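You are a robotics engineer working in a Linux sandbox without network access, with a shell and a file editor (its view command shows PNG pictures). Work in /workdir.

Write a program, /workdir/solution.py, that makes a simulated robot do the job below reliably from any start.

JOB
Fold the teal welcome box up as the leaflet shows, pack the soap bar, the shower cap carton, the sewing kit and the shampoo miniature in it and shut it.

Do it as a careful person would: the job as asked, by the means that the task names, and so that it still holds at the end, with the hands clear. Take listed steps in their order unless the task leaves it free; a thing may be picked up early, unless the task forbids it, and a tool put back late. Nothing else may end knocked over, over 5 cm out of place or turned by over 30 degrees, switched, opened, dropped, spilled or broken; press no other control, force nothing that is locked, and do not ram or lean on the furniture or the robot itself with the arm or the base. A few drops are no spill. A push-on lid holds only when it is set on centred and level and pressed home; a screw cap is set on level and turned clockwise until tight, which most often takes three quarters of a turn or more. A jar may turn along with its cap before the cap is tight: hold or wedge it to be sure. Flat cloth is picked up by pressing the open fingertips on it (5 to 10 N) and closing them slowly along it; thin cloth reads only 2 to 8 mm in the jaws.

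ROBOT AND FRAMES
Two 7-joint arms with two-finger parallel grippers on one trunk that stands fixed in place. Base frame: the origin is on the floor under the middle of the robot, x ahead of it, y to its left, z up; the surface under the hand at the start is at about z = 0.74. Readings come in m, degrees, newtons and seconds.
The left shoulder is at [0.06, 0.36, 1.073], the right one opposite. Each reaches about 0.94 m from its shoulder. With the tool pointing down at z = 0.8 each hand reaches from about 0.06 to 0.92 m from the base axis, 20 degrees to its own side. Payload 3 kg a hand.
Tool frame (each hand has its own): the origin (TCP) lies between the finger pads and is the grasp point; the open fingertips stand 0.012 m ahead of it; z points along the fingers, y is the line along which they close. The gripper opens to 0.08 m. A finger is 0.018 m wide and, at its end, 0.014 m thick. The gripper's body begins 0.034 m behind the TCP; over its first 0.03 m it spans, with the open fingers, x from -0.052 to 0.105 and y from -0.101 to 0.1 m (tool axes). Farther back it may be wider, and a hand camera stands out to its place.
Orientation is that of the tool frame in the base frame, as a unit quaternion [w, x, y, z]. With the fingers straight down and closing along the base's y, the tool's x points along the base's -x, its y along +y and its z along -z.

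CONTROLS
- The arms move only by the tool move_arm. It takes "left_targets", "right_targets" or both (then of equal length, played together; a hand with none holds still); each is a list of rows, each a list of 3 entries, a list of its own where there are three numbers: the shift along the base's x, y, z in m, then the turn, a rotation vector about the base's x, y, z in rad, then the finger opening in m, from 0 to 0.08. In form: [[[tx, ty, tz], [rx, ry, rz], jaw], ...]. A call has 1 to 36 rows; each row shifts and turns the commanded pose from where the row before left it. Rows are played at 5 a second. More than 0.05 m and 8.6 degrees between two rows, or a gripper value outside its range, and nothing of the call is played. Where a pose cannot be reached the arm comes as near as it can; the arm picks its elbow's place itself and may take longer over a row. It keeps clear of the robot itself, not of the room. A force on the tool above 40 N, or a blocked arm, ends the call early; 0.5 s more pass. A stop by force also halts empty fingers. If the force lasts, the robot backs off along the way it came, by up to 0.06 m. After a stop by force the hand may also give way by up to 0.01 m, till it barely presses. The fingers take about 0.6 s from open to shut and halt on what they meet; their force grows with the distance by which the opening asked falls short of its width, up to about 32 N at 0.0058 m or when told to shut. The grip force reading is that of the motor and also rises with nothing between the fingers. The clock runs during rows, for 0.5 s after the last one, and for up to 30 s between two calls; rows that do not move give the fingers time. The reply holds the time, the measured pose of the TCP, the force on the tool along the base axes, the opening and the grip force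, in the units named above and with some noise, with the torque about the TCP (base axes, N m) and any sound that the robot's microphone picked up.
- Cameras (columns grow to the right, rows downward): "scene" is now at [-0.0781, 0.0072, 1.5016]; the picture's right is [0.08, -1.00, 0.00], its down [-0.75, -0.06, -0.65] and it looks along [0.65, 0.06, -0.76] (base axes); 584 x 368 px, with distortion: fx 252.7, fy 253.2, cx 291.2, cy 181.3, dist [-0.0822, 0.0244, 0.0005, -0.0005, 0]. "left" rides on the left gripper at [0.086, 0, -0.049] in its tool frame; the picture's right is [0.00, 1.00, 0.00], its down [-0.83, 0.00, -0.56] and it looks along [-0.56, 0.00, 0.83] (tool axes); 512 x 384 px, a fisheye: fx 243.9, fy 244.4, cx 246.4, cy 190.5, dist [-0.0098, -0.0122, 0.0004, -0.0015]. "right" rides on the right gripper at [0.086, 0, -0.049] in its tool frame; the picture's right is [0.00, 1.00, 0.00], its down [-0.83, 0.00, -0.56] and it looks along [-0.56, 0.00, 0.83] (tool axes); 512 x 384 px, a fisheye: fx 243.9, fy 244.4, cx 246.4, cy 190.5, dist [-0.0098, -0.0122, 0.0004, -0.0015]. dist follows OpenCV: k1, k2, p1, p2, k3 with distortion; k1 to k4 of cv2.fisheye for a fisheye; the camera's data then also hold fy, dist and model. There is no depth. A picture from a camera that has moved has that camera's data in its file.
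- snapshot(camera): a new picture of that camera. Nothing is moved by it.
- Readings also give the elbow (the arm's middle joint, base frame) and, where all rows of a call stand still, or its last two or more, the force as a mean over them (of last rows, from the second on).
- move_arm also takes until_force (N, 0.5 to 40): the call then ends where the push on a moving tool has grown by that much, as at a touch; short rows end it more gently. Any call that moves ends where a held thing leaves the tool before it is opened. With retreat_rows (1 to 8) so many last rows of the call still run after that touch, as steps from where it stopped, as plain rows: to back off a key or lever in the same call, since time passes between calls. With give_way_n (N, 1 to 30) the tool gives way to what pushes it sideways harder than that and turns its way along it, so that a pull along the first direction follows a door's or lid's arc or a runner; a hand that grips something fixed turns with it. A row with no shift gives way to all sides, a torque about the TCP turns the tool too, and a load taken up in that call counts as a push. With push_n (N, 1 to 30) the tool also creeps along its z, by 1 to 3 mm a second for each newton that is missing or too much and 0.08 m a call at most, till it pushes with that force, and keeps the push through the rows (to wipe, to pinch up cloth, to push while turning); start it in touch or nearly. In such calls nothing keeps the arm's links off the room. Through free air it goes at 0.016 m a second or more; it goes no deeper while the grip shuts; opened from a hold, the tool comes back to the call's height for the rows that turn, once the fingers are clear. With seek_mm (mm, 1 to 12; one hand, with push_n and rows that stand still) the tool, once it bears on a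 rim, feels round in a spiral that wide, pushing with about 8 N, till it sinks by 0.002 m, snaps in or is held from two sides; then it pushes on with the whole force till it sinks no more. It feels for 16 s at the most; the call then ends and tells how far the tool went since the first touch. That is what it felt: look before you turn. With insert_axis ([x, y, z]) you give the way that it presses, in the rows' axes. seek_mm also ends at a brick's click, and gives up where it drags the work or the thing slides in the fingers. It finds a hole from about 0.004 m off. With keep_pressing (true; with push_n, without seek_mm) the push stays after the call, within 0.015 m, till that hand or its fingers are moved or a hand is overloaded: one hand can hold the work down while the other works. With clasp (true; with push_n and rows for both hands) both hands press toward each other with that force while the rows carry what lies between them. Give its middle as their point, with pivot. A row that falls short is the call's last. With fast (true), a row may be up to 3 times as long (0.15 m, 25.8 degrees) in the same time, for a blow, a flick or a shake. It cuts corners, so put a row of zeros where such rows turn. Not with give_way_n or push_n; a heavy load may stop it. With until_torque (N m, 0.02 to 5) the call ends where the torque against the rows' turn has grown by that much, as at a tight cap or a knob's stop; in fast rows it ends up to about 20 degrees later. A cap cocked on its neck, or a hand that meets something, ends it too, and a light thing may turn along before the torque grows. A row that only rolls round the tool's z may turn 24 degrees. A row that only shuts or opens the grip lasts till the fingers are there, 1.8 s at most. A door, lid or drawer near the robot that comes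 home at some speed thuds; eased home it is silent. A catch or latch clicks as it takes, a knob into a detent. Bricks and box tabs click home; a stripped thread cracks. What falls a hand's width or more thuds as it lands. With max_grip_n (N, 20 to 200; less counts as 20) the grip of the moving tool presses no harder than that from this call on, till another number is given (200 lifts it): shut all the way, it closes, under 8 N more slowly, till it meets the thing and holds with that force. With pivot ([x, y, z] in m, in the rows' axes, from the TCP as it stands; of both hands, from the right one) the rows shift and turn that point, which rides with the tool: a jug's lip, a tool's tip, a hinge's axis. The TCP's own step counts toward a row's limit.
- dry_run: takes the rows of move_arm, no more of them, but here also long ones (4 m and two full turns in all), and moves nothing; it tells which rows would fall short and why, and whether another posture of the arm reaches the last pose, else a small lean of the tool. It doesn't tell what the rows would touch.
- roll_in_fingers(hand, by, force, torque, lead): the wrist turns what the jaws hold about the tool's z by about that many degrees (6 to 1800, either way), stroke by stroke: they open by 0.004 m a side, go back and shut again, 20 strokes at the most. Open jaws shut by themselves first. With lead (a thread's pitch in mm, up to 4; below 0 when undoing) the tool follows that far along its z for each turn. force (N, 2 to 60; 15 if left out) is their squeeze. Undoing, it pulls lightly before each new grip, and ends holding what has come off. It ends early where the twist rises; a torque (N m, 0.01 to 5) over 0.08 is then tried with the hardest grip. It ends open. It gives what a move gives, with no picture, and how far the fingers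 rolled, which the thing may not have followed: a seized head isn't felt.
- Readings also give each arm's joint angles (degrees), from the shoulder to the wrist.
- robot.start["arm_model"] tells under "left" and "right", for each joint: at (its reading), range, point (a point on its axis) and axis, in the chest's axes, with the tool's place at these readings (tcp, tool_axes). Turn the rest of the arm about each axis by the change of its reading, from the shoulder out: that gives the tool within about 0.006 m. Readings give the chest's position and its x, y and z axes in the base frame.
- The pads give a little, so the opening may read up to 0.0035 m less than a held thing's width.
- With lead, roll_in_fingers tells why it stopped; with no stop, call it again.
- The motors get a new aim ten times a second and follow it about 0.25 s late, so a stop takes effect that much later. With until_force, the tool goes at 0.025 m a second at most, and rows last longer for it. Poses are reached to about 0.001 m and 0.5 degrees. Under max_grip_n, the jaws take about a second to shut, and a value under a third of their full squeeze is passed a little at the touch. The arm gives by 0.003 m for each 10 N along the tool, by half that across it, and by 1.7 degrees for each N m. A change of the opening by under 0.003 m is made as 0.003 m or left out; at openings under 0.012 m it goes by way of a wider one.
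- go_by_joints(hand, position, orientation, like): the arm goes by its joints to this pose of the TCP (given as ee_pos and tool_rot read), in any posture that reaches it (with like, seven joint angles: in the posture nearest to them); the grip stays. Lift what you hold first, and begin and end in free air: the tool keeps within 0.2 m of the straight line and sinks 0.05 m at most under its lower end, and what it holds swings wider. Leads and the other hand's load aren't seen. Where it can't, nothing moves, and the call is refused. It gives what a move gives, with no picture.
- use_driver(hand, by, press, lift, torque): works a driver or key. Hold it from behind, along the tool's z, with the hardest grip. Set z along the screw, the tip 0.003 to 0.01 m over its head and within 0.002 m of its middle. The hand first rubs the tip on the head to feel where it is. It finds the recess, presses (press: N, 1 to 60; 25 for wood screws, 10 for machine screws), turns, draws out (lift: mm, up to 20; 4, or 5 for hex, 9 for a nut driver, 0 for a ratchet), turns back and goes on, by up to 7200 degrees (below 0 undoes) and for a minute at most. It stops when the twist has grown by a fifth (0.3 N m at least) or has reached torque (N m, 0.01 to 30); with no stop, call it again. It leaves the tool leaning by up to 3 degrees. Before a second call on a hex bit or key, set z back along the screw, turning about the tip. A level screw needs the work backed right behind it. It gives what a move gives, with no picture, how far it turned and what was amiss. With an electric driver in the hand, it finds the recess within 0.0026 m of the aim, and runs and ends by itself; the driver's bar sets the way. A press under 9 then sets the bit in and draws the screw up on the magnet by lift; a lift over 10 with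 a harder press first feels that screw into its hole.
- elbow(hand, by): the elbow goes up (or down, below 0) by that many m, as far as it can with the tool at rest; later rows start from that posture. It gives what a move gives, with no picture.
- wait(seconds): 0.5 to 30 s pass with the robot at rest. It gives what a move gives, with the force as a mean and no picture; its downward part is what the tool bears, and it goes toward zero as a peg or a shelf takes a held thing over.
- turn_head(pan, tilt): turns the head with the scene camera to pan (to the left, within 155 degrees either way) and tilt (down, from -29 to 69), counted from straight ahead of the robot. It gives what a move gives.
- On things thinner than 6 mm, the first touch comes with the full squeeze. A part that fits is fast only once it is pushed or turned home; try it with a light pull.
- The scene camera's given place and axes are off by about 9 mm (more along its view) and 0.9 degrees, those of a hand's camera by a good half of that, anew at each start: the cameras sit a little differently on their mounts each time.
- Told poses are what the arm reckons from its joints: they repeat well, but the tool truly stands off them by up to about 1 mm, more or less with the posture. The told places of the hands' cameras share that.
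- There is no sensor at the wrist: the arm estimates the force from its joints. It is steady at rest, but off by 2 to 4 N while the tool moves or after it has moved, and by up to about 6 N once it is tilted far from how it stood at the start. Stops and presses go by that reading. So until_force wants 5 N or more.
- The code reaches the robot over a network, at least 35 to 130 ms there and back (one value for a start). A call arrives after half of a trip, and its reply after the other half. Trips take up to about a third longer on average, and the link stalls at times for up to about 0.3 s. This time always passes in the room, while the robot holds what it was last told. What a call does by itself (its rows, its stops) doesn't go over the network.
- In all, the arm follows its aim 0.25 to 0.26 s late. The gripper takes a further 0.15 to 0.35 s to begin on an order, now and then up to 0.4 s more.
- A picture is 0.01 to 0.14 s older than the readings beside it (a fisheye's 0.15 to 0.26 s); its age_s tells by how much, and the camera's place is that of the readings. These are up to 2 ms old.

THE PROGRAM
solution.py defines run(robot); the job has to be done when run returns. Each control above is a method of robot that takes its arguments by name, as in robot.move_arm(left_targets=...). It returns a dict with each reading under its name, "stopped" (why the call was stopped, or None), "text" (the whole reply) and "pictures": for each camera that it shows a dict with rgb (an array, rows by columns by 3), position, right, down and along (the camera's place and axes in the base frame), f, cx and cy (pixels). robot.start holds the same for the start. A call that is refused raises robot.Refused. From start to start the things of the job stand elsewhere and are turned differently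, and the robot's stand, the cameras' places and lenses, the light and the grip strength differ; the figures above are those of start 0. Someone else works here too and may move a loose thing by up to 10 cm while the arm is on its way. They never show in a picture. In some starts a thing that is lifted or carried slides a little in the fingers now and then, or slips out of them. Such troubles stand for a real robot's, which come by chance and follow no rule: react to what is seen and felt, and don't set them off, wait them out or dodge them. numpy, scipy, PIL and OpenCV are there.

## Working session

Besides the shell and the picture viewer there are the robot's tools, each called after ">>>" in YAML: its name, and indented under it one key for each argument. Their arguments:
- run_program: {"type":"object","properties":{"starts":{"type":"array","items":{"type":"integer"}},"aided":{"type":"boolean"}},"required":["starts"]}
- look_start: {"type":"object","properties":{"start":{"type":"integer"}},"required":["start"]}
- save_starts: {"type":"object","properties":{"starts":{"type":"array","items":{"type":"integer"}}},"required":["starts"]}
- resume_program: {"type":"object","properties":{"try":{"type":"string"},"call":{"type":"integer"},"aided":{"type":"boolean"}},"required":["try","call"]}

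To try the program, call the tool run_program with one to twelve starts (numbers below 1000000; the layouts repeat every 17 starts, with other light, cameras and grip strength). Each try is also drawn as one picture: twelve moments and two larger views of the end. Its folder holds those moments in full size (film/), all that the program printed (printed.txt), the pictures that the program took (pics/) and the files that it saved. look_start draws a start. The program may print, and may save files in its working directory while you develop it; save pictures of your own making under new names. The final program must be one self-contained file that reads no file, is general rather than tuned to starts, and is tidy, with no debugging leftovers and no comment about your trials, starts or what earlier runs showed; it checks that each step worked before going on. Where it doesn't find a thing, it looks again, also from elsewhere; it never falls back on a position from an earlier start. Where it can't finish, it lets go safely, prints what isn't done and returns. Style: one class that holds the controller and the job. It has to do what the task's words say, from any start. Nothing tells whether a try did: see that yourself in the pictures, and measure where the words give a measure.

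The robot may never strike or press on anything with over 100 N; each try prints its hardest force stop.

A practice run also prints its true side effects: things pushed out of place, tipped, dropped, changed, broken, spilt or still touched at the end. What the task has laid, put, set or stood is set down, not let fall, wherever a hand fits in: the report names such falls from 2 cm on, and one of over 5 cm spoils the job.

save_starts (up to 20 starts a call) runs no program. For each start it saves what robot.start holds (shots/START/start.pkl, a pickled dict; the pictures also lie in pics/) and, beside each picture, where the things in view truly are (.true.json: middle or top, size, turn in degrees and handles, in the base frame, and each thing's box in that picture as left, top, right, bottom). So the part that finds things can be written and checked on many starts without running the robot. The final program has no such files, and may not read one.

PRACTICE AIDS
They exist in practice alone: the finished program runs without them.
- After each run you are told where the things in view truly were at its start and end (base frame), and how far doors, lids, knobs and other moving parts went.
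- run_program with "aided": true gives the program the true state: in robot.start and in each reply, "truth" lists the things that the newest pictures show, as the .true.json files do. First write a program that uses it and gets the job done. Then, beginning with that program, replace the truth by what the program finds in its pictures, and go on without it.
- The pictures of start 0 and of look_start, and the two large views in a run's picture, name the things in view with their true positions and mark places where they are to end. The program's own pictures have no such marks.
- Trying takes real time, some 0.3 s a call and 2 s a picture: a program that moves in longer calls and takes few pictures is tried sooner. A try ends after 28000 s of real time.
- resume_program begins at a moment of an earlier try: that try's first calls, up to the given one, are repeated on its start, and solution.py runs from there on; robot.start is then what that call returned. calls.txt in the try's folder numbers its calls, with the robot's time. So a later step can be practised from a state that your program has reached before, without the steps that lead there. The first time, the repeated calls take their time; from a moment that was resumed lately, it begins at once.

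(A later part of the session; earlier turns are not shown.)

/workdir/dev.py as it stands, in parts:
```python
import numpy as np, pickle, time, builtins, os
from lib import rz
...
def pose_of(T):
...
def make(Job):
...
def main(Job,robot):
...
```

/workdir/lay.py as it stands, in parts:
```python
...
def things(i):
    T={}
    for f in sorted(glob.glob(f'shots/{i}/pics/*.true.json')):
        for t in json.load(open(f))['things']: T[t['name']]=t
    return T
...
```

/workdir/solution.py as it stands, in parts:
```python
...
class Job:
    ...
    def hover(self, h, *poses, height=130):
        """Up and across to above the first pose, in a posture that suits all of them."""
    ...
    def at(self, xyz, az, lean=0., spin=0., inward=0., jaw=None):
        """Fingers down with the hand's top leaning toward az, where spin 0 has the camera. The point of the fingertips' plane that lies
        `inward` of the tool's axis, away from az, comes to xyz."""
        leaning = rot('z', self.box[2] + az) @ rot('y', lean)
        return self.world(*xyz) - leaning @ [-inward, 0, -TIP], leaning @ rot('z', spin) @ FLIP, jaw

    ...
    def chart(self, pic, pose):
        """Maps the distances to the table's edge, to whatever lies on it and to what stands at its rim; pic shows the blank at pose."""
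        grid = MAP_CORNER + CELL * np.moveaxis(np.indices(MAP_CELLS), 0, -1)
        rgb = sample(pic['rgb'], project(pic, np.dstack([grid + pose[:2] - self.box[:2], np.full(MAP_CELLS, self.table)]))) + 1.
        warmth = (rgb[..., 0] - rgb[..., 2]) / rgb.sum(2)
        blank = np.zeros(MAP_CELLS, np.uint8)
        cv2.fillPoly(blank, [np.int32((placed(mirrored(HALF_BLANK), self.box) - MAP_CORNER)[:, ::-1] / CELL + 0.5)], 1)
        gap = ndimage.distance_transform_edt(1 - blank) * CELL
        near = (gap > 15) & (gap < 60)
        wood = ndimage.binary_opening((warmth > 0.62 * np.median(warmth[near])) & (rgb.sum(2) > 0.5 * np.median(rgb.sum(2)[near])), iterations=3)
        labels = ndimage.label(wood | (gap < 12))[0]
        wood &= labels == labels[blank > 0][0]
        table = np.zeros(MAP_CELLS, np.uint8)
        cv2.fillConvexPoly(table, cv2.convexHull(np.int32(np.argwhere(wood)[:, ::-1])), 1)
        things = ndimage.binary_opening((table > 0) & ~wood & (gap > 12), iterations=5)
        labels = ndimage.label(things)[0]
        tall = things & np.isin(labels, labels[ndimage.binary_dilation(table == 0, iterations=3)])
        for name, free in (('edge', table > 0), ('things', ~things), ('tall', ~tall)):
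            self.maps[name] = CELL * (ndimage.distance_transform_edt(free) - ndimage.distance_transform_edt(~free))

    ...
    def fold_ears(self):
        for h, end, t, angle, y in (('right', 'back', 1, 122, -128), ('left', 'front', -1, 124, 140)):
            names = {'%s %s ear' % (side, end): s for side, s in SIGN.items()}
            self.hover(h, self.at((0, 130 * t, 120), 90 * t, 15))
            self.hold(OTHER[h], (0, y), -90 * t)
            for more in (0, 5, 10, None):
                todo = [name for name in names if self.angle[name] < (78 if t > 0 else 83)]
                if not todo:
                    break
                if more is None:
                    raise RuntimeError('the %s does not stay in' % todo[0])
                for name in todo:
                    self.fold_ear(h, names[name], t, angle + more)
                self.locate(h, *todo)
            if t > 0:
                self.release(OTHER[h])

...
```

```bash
        def note(s):
            for l in s.last['text'].split('\n'):
                if l and not l.startswith(('time_s','left_','right_','chest','head','left joints','right joints','stops so')) and 'changed by as much' not in l: print('   !',s.n(),l[:130])
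        def posed(s,h,q,room):
            got=np.array(s.last[h+'_joint angles'])
            if room<12 or abs(got-q).max()>25: print('   posture',s.n(),h,q.round(),'room %.0f'%room,got.round())
        def n(s): return '#%d'%(s.n0+s.robot._c[0])
        def picture(s,cam):
            pic=Job.picture(s,cam); s.T=named(s.robot.reply.get('truth',[])); s.pic=pic; return pic
        def more(s,names):
            for cam in ('scene','left','right'):
                if cam!=s.cam and (pose_of(s.T) is None or any(n not in s.T for n in names)): s.T={**named(s.robot.snapshot(camera=cam)['truth']),**s.T}
        def keep(s,kind,**k):
            with open('looks.pkl','ab') as f: pickle.dump(dict(kind=kind,n=s.n(),pic=s.pic,T=s.T,box=None if s.box is None else s.box.copy(),angle=dict(s.angle),known=dict(s.known),**k),f)
        def show(s,tag):
            b=pose_of(s.T); ch={a:s.T[n]['now'] for n,a in AB.items() if n in s.T and abs(s.T[n]['now']-s.shown.get(a,0))>1.4}; s.shown.update(ch)
            print(s.n(),tag,'|',b if b is None else '%.0f,%.0f,%.0f'%tuple(b),' '.join('%s=%.0f'%c for c in ch.items()))
        def take(s,h,names,kind):
            s.cam=h; s.more(names); s.known.update({n:s.T[n]['now'] for n in AB if n in s.T}); s.keep(kind,h=h,names=names)
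            s.box=pose_of(s.T); s.angle.update(s.known); s.show(kind+' '+','.join(AB[n] for n in names)+' '+' '.join(getattr(s,'trace',[]))); s.trace=[]
        def find_box(s,pic): s.take('scene',(),'find')
        def calibrate(s,h):
            for side,aside,z in ((120,-50,170),(270,-50,200),(190,50,160)):
                s.view(h,s.box[:2],side if h=='right' else 360-side,z,aside*(1 if h=='right' else -1)); s.take(h,(),'cal')
        def locate(s,h,*names):
            s.view(h,s.world(0,0,0)[:2] if not any('lid ' in n for n in names) else s.world(0,100,0)[:2]); s.take(h,names,'locate')
        def spot(s,pic,name):
            s.cam='left'; s.keep('item',name=name); s.more([name])
            if name not in s.T: return None
            t=s.T[name]; print(s.n(),name,t['centre'],t['yaw'],t['tilt']); return np.array([t['centre'][0]*1000,t['centre'][1]*1000,t['yaw']])
        def seek(s,name):
            s.view('left',np.array([600.,200]),height=200); return s.spot(s.pic,name)
        def log(s,tag,h=None):
            B=rz(s.box[2]); out=''
            for k in ([h] if h else ('left','right')):
                out+=' %s %s F%s w%.1f g%.0f'%(k[0].upper(),s.local(s.pos(k)+s.ori(k)@[0,0,11.7]),np.int32(np.round(B.T@s.force(k))),s.width(k),s.squeeze(k))
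            s.T=named(s.robot.snapshot(camera='scene').get('truth',[])); s.show(tag+out)
    return Dev
class Count:
    def __init__(s,r): s._r=r; s._c=[0]; s.start=r.start; s.Refused=r.Refused
    def __getattr__(s,k):
        f=getattr(s._r,k)
        def g(**kw): s._c[0]+=1; s.reply=f(**kw); return s.reply
        return g
def main(Job,robot):
    f=open('log.txt','w'); p=builtins.print
    def pr(*a,**k): p(*a,**k,file=f); f.flush()
    builtins.print=pr
    j=make(Job)(Count(robot)); j.shown={}; j.n0=0; j.angle={n:0 for n in AB}; j.known=dict(j.angle); t0=time.time()
    import traceback
    try: exec(open('/workdir/exp.py').read(),dict(j=j,np=np,**{k:v for k,v in Job.__init__.__globals__.items() if k not in('np',)}))
    except Exception as e: print(repr(e),[(f.name,f.lineno) for f in traceback.extract_tb(e.__traceback__)[1:]])
    print('end',j.n(),j.last['time_s'],'real %.0f'%(time.time()-t0)); builtins.print=p
E
cat > /tmp/maps.py <<'E'
import sys; sys.path.insert(0,'/workdir')
import pickle,numpy as np,cv2,lay
from solution import *
tiles=[]
for i in range(17):
    class R: start=pickle.load(open(f'shots/{i}/start.pkl','rb'))
    j=Job(R); pic=dict(R.start['pictures']['scene']); pic.update(origin=np.array(pic['position'])*1000,axes=np.transpose([pic['right'],pic['down'],pic['along']]))
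    b=lay.things(i)['teal welcome box']; j.box=np.array([b['centre'][0]*1000,b['centre'][1]*1000,b['yaw']])
    j.chart(pic,j.box)
    grid=MAP_CORNER+CELL*np.moveaxis(np.indices(MAP_CELLS),0,-1)
    im=sample(pic['rgb'],project(pic,np.dstack([grid,np.full(MAP_CELLS,741.)])))[:,:,::-1].copy()
    im[abs(j.maps['edge'])<6]=(255,0,0); im[abs(j.maps['things'])<6]=(0,255,0); im[abs(j.maps['tall'])<6]=(0,0,255)
    g=j.workplace(); r=j.route(1,j.workplace(-1))
    def poly(p,c): cv2.polylines(im,[np.int32((placed(mirrored(HALF_BLANK),p)-MAP_CORNER)[:,::-1]/CELL+.5)],True,c,1)
    for p in r[4:17:4]: poly(p,(255,255,255))
    poly(g,(0,255,255)); print(i,g[:2],j.workplace(1)[:2],j.workplace(-1)[:2],'turn %.0f'%(r[-1,2]-r[0,2]),r[10,:2].round())
    im=cv2.resize(im[::-1,::-1],None,fx=1.3,fy=1.3); cv2.putText(im,str(i),(3,14),0,0.5,(0,255,255),1); tiles.append(im)
tiles+=[tiles[0]*0]*3
cv2.imwrite('/tmp/a.png',np.vstack([np.hstack(tiles[k:k+4]) for k in range(0,20,4)]))
E
python /tmp/maps.py
```

```text
0 [ 525. -190.] [ 520. -195.] [ 520. -195.] turn 51 [ 540. -162.]
1 [ 540. -190.] [ 555. -190.] [ 540. -190.] turn 179 [ 598. -217.]
2 [ 520. -205.] [ 520. -210.] [ 520. -210.] turn -28 [450. -95.]
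3 [ 515. -195.] [ 510. -195.] [ 510. -195.] turn 111 [ 552. -201.]
4 [ 540. -190.] [ 540. -190.] [ 540. -190.] turn 15 [ 546. -188.]
5 [ 525. -190.] [ 540. -200.] [ 525. -190.] turn -151 [ 466. -237.]
6 [ 535. -240.] [ 535. -250.] [ 535. -250.] turn -13 [ 530. -252.]
7 [ 540. -225.] [ 535. -240.] [ 535. -240.] turn -1 [ 535. -240.]
8 [ 540. -190.] [ 540. -190.] [ 540. -190.] turn 35 [ 553. -187.]
9 [ 540. -190.] [ 565. -190.] [ 540. -190.] turn 1 [ 540. -190.]
10 [ 540. -190.] [ 545. -190.] [ 540. -190.] turn -74 [ 518. -208.]
11 [ 530. -195.] [ 530. -195.] [ 530. -195.] turn -50 [ 514. -145.]
12 [ 520. -170.] [ 515. -170.] [ 515. -170.] turn -118 [ 486. -204.]
13 [ 525. -210.] [ 520. -210.] [ 520. -210.] turn -129 [ 491. -278.]
14 [ 515. -165.] [ 500. -165.] [ 500. -165.] turn -14 [ 465. -257.]
15 [ 505. -160.] [ 500. -260.] [ 500. -260.] turn -72 [ 388. -157.]
16 [ 500. -205.] [ 500. -205.] [ 500. -205.] turn -9 [ 467. -236.]
```

View /tmp/a.png

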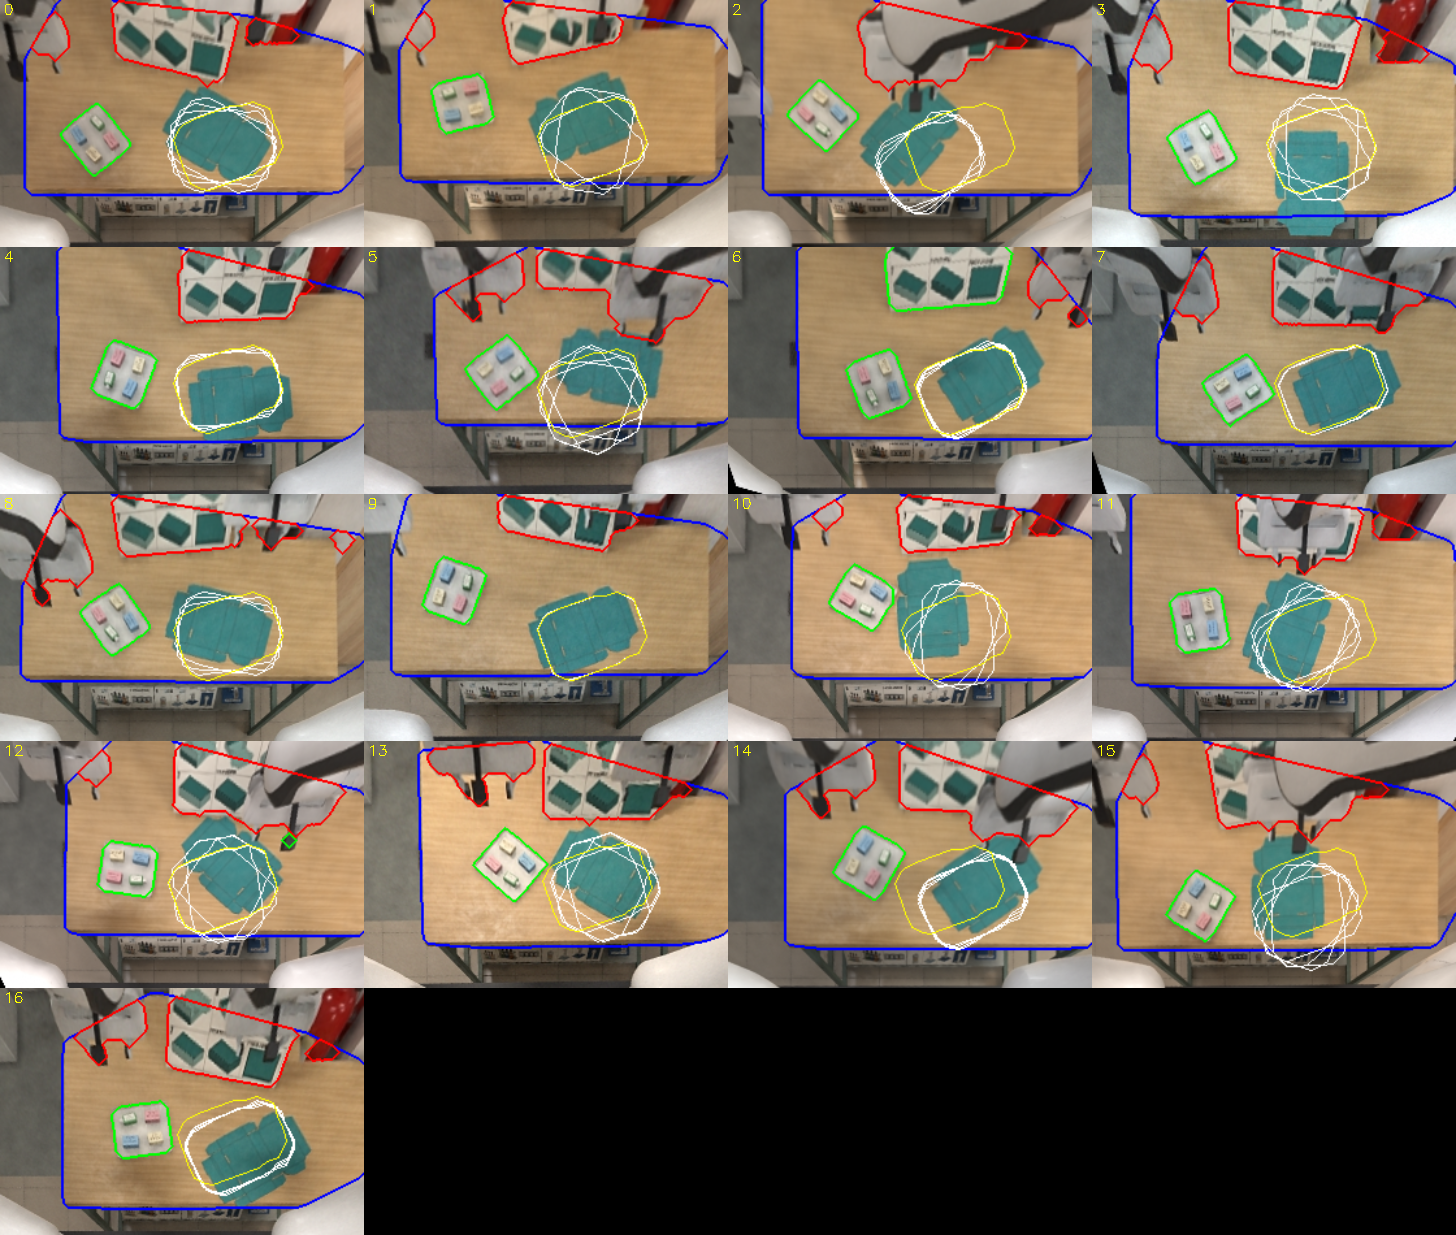

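```bash
cd /workdir && python - <<'E'
s=open('solution.py').read()
s=s.replace("ndimage.binary_dilation(table == 0, iterations=3)]","ndimage.binary_dilation(table == 0, iterations=3, border_value=1)]")
s=s.replace("(('edge', table > 0), ('things'","(('edge', ndimage.binary_erosion(table, iterations=4)), ('things'")
open('solution.py','w').write(s)
E
cat > exp.py <<'E'
for step in (j.survey,j.raise_sides,j.fold_ears,j.roll_front,j.raise_lid_rim,j.pack,j.shut):
    print('==',step.__name__,j.n()); step()
E
cat > fake.py <<'E'
"""Dry check of exp.py against a robot that only follows its rows."""
import pickle,numpy as np,sys,lib,dev,solution,lay,os
from scipy.spatial.transform import Rotation as Rot
N=int(sys.argv[1]) if len(sys.argv)>1 else 9
class F:
    Refused=RuntimeError
    def __init__(s):
        s.start=pickle.load(open(f'shots/{N}/start.pkl','rb')); s.d=dict(s.start); s.d['text']='';s.d['stopped']=None
        s.d['truth']=list(lay.things(N).values())
    def move_arm(s,**k):
        s.d=dict(s.d)
        for h in('left','right'):
            for t,w,j in k.get(h+'_targets',[]):
                assert np.linalg.norm(t)<=.05 and np.degrees(np.linalg.norm(w))<=8.6 and 0<=j<=.08,(t,w,j)
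                s.d[h+'_ee_pos']=list(np.add(s.d[h+'_ee_pos'],t)); s.d[h+'_tool_rot']=lib.R2q(Rot.from_rotvec(w).as_matrix()@lib.q2R(s.d[h+'_tool_rot'])); s.d[h+'_grip_width']=max(j,s.least); s.d[h+'_grasp_force']=10; s.d[h+'_ft_force']=[0,0,25]
        return s.d
    least=0.0027
    def go_by_joints(s,hand,position,orientation,like):
        s.d=dict(s.d); s.d[hand+'_ee_pos']=position; s.d[hand+'_tool_rot']=orientation; s.d[hand+'_joint angles']=like; return s.d
    def __getattr__(s,k): return lambda **kw: s.d
f=F(); make=dev.make
def make2(Job):
    D=make(Job)
    class E(D):
        def take(s,h,names,kind):
            if s.box is None: s.box=dev.pose_of(s.T)
            for n in names: s.angle[n]=14 if s.angle[n]<5 and 'ear' not in n and len(names)<3 else 92
            print(s.n(),kind,names,s.box)
        def keep(s,*a,**k): pass
        def pack_item(s,n): f.least=0.035; D.pack_item(s,n); f.least=0.0027
    return E
dev.make=make2
dev.main(solution.Job,f)
L=open('log.txt').read().split('\n'); print('\n'.join([l for l in L if 'posture' in l]+L[-3:]))
E
for n in 9 1 3 13; do python fake.py $n; done
```

```text
   posture #39 right [ 13.  31.  11. 106.  -8.  44.  99.] room 3 [ 13.  31.  11. 106.  -8.  44.  99.]
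   posture #132 right [ -2.  -5.  11. 165.   5.  12.  -5.] room 9 [ -2.  -5.  11. 165.   5.  12.  -5.]
#548 locate ('back wall', 'lid') [ 540. -190. -160.]
end #550 0.0 real 2

   posture #133 right [ -2.  -5.  11. 165.   5.  12.  -5.] room 9 [ -2.  -5.  11. 165.   5.  12.  -5.]
#549 locate ('back wall', 'lid') [ 540. -190.  200.]
end #551 0.0 real 3

   posture #10 right [ 14. -25.  12. 166.   8.  39. -72.] room 8 [ 14. -25.  12. 166.   8.  39. -72.]
   posture #13 right [ 11. -16.  11. 166.   6.  30.   6.] room 8 [ 11. -16.  11. 166.   6.  30.   6.]
   posture #35 right [ 19. -13.  11. 163.   5.  30.  26.] room 11 [ 19. -13.  11. 163.   5.  30.  26.]
   posture #57 right [ 19. -13.  11. 163.   5.  30.  26.] room 11 [ 19. -13.  11. 163.   5.  30.  26.]
   posture #73 right [ 10.  23.  10. 120.  -6.  38.  94.] room -5 [ 10.  23.  10. 120.  -6.  38.  94.]
   posture #122 right [ -2.  -9.  13. 170.  10.  12.  -9.] room 4 [ -2.  -9.  13. 170.  10.  12.  -9.]
   posture #480 left [  9.  41.  38. 126.  -8. -18. -30.] room 10 [  9.  41.  38. 126.  -8. -18. -30.]
#538 locate ('back wall', 'lid') [ 510. -195.  200.]
end #540 0.0 real 2

   posture #61 right [ -49.    3.   59.  153.   -6.   26. -224.] room -15 [ -49.    3.   59.  153.   -6.   26. -224.]
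   posture #122 right [ -4.  -8.  12. 168.  10.  12. -12.] room 6 [ -4.  -8.  12. 168.  10.  12. -12.]
   posture #480 left [  40.   34.   15.  107.  109.    7. -128.] room 9 [  40.   34.   15.  107.  109.    7. -128.]
#538 locate ('back wall', 'lid') [ 520. -210. -160.]
end #540 0.0 real 2
```

```bash
cd /workdir && python - <<'E'
s=open('solution.py').read()
s=s.replace("            self.hover(h, self.at((0, 130 * t, 120), 90 * t, 15))\n","")
open('solution.py','w').write(s)
s=open('dev.py').read()
s=s.replace("print('   posture',s.n(),h,","print('   posture',s.n(),[f.name for f in traceback.extract_stack()[-5:-2] if f.name not in('travel','<module>')],h,").replace("import numpy as np, pickle,","import numpy as np, traceback, pickle,")
open('dev.py','w').write(s)
E
for n in 9 3 13; do python fake.py $n | grep posture; grep -n "locate\|cal" log.txt | head -12 | cut -c1-100; done; python -c "
import pickle;print(pickle.load(open('shots/9/start.pkl','rb'))['arm_model']['right']['range'])"
```

```text
   posture #39 ['set_panel', 'fold_panel'] right [ 13.  31.  11. 106.  -8.  44.  99.] room 3 [ 13.  31.  11. 106.  -8.  44.  99.]
   posture #130 ['fold_ears', 'fold_ear'] right [ -2.  -5.  11. 165.   5.  12.  -5.] room 9 [ -2.  -5.  11. 165.   5.  12.  -5.]
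3:#8 cal () [ 555.8 -141.6 -160.8]
4:#11 cal () [ 555.8 -141.6 -160.8]
5:#14 cal () [ 555.8 -141.6 -160.8]
7:#37 locate ('left side',) [ 553.  -142.6 -160.8]
9:#59 locate ('left side',) [ 553.  -142.6 -160.8]
10:#70 locate ('left side', 'right side') [ 580. -190. -160.]
11:#92 locate ('right side',) [ 580. -190. -160.]
12:#103 locate ('left side', 'right side') [ 540. -190. -160.]
13:#108 cal () [ 540. -190. -160.]
14:#111 cal () [ 540. -190. -160.]
15:#114 cal () [ 540. -190. -160.]
18:#138 locate ('left back ear', 'right back ear') [ 540. -190. -160.]
   posture #10 ['survey', 'calibrate', 'view'] right [ 14. -25.  12. 166.   8.  39. -72.] room 8 [ 14. -25.  12. 166.   8.  39. -72.]
   posture #13 ['survey', 'calibrate', 'view'] right [ 11. -16.  11. 166.   6.  30.   6.] room 8 [ 11. -16.  11. 166.   6.  30.   6.]
   posture #35 ['set_panel', 'locate', 'view'] right [ 19. -13.  11. 163.   5.  30.  26.] room 11 [ 19. -13.  11. 163.   5.  30.  26.]
   posture #57 ['set_panel', 'locate', 'view'] right [ 19. -13.  11. 163.   5.  30.  26.] room 11 [ 19. -13.  11. 163.   5.  30.  26.]
   posture #73 ['set_panel', 'fold_panel'] right [ 10.  23.  10. 120.  -6.  38.  94.] room -5 [ 10.  23.  10. 120.  -6.  38.  94.]
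   posture #120 ['fold_ears', 'fold_ear'] right [ -2.  -9.  13. 170.  10.  12.  -9.] room 4 [ -2.  -9.  13. 170.  10.  12.  -9.]
   posture #476 ['shut', 'hold'] left [  9.  41.  38. 126.  -8. -18. -30.] room 10 [  9.  41.  38. 126.  -8. -18. -30.]
3:#8 cal () [ 417.4 -181.2   89.1]
4:   posture #10 ['survey', 'calibrate', 'view'] right [ 14. -25.  12. 166.   8.  39. -72.] room 8 [
5:#11 cal () [ 417.4 -181.2   89.1]
6:   posture #13 ['survey', 'calibrate', 'view'] right [ 11. -16.  11. 166.   6.  30.   6.] room 8 [
7:#14 cal () [ 417.4 -181.2   89.1]
9:   posture #35 ['set_panel', 'locate', 'view'] right [ 19. -13.  11. 163.   5.  30.  26.] room 11 
10:#37 locate ('right side',) [ 417.3 -184.2   89.1]
11:   posture #57 ['set_panel', 'locate', 'view'] right [ 19. -13.  11. 163.   5.  30.  26.] room 11
12:#59 locate ('right side',) [ 417.3 -184.2   89.1]
13:#71 locate ('left side', 'right side') [ 510. -195.  200.]
15:#93 locate ('left side',) [ 510. -195.  200.]
16:#98 cal () [ 510. -195.  200.]
   posture #61 ['raise_sides', 'slide'] right [ -49.    3.   59.  153.   -6.   26. -224.] room -15 [ -49.    3.   59.  153.   -6.   26. -224.]
   posture #120 ['fold_ears', 'fold_ear'] right [ -4.  -8.  12. 168.  10.  12. -12.] room 6 [ -4.  -8.  12. 168.  10.  12. -12.]
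   posture #476 ['shut', 'hold'] left [  40.   34.   15.  107.  109.    7. -128.] room 9 [  40.   34.   15.  107.  109.    7. -128.]
3:#8 cal () [ 552.6 -326.4  -30.8]
4:#11 cal () [ 552.6 -326.4  -30.8]
5:#14 cal () [ 552.6 -326.4  -30.8]
7:#37 locate ('left side',) [ 555.2 -327.9  -30.8]
8:#59 locate ('left side',) [ 555.2 -327.9  -30.8]
10:#71 locate ('left side', 'right side') [ 520. -210. -160.]
11:#93 locate ('right side',) [ 520. -210. -160.]
12:#98 cal () [ 520. -210. -160.]
13:#101 cal () [ 520. -210. -160.]
14:#104 cal () [ 520. -210. -160.]
17:#128 locate ('left back ear', 'right back ear') [ 520. -210. -160.]
18:#152 locate ('left front ear', 'right front ear') [ 520. -210. -160.]
[[-164.0, 164.0], [-99.0, 99.0], [-164.0, 164.0], [6.0, 174.0], [-164.0, 164.0], [-33.0, 179.0], [-209.0, 119.0]]
```

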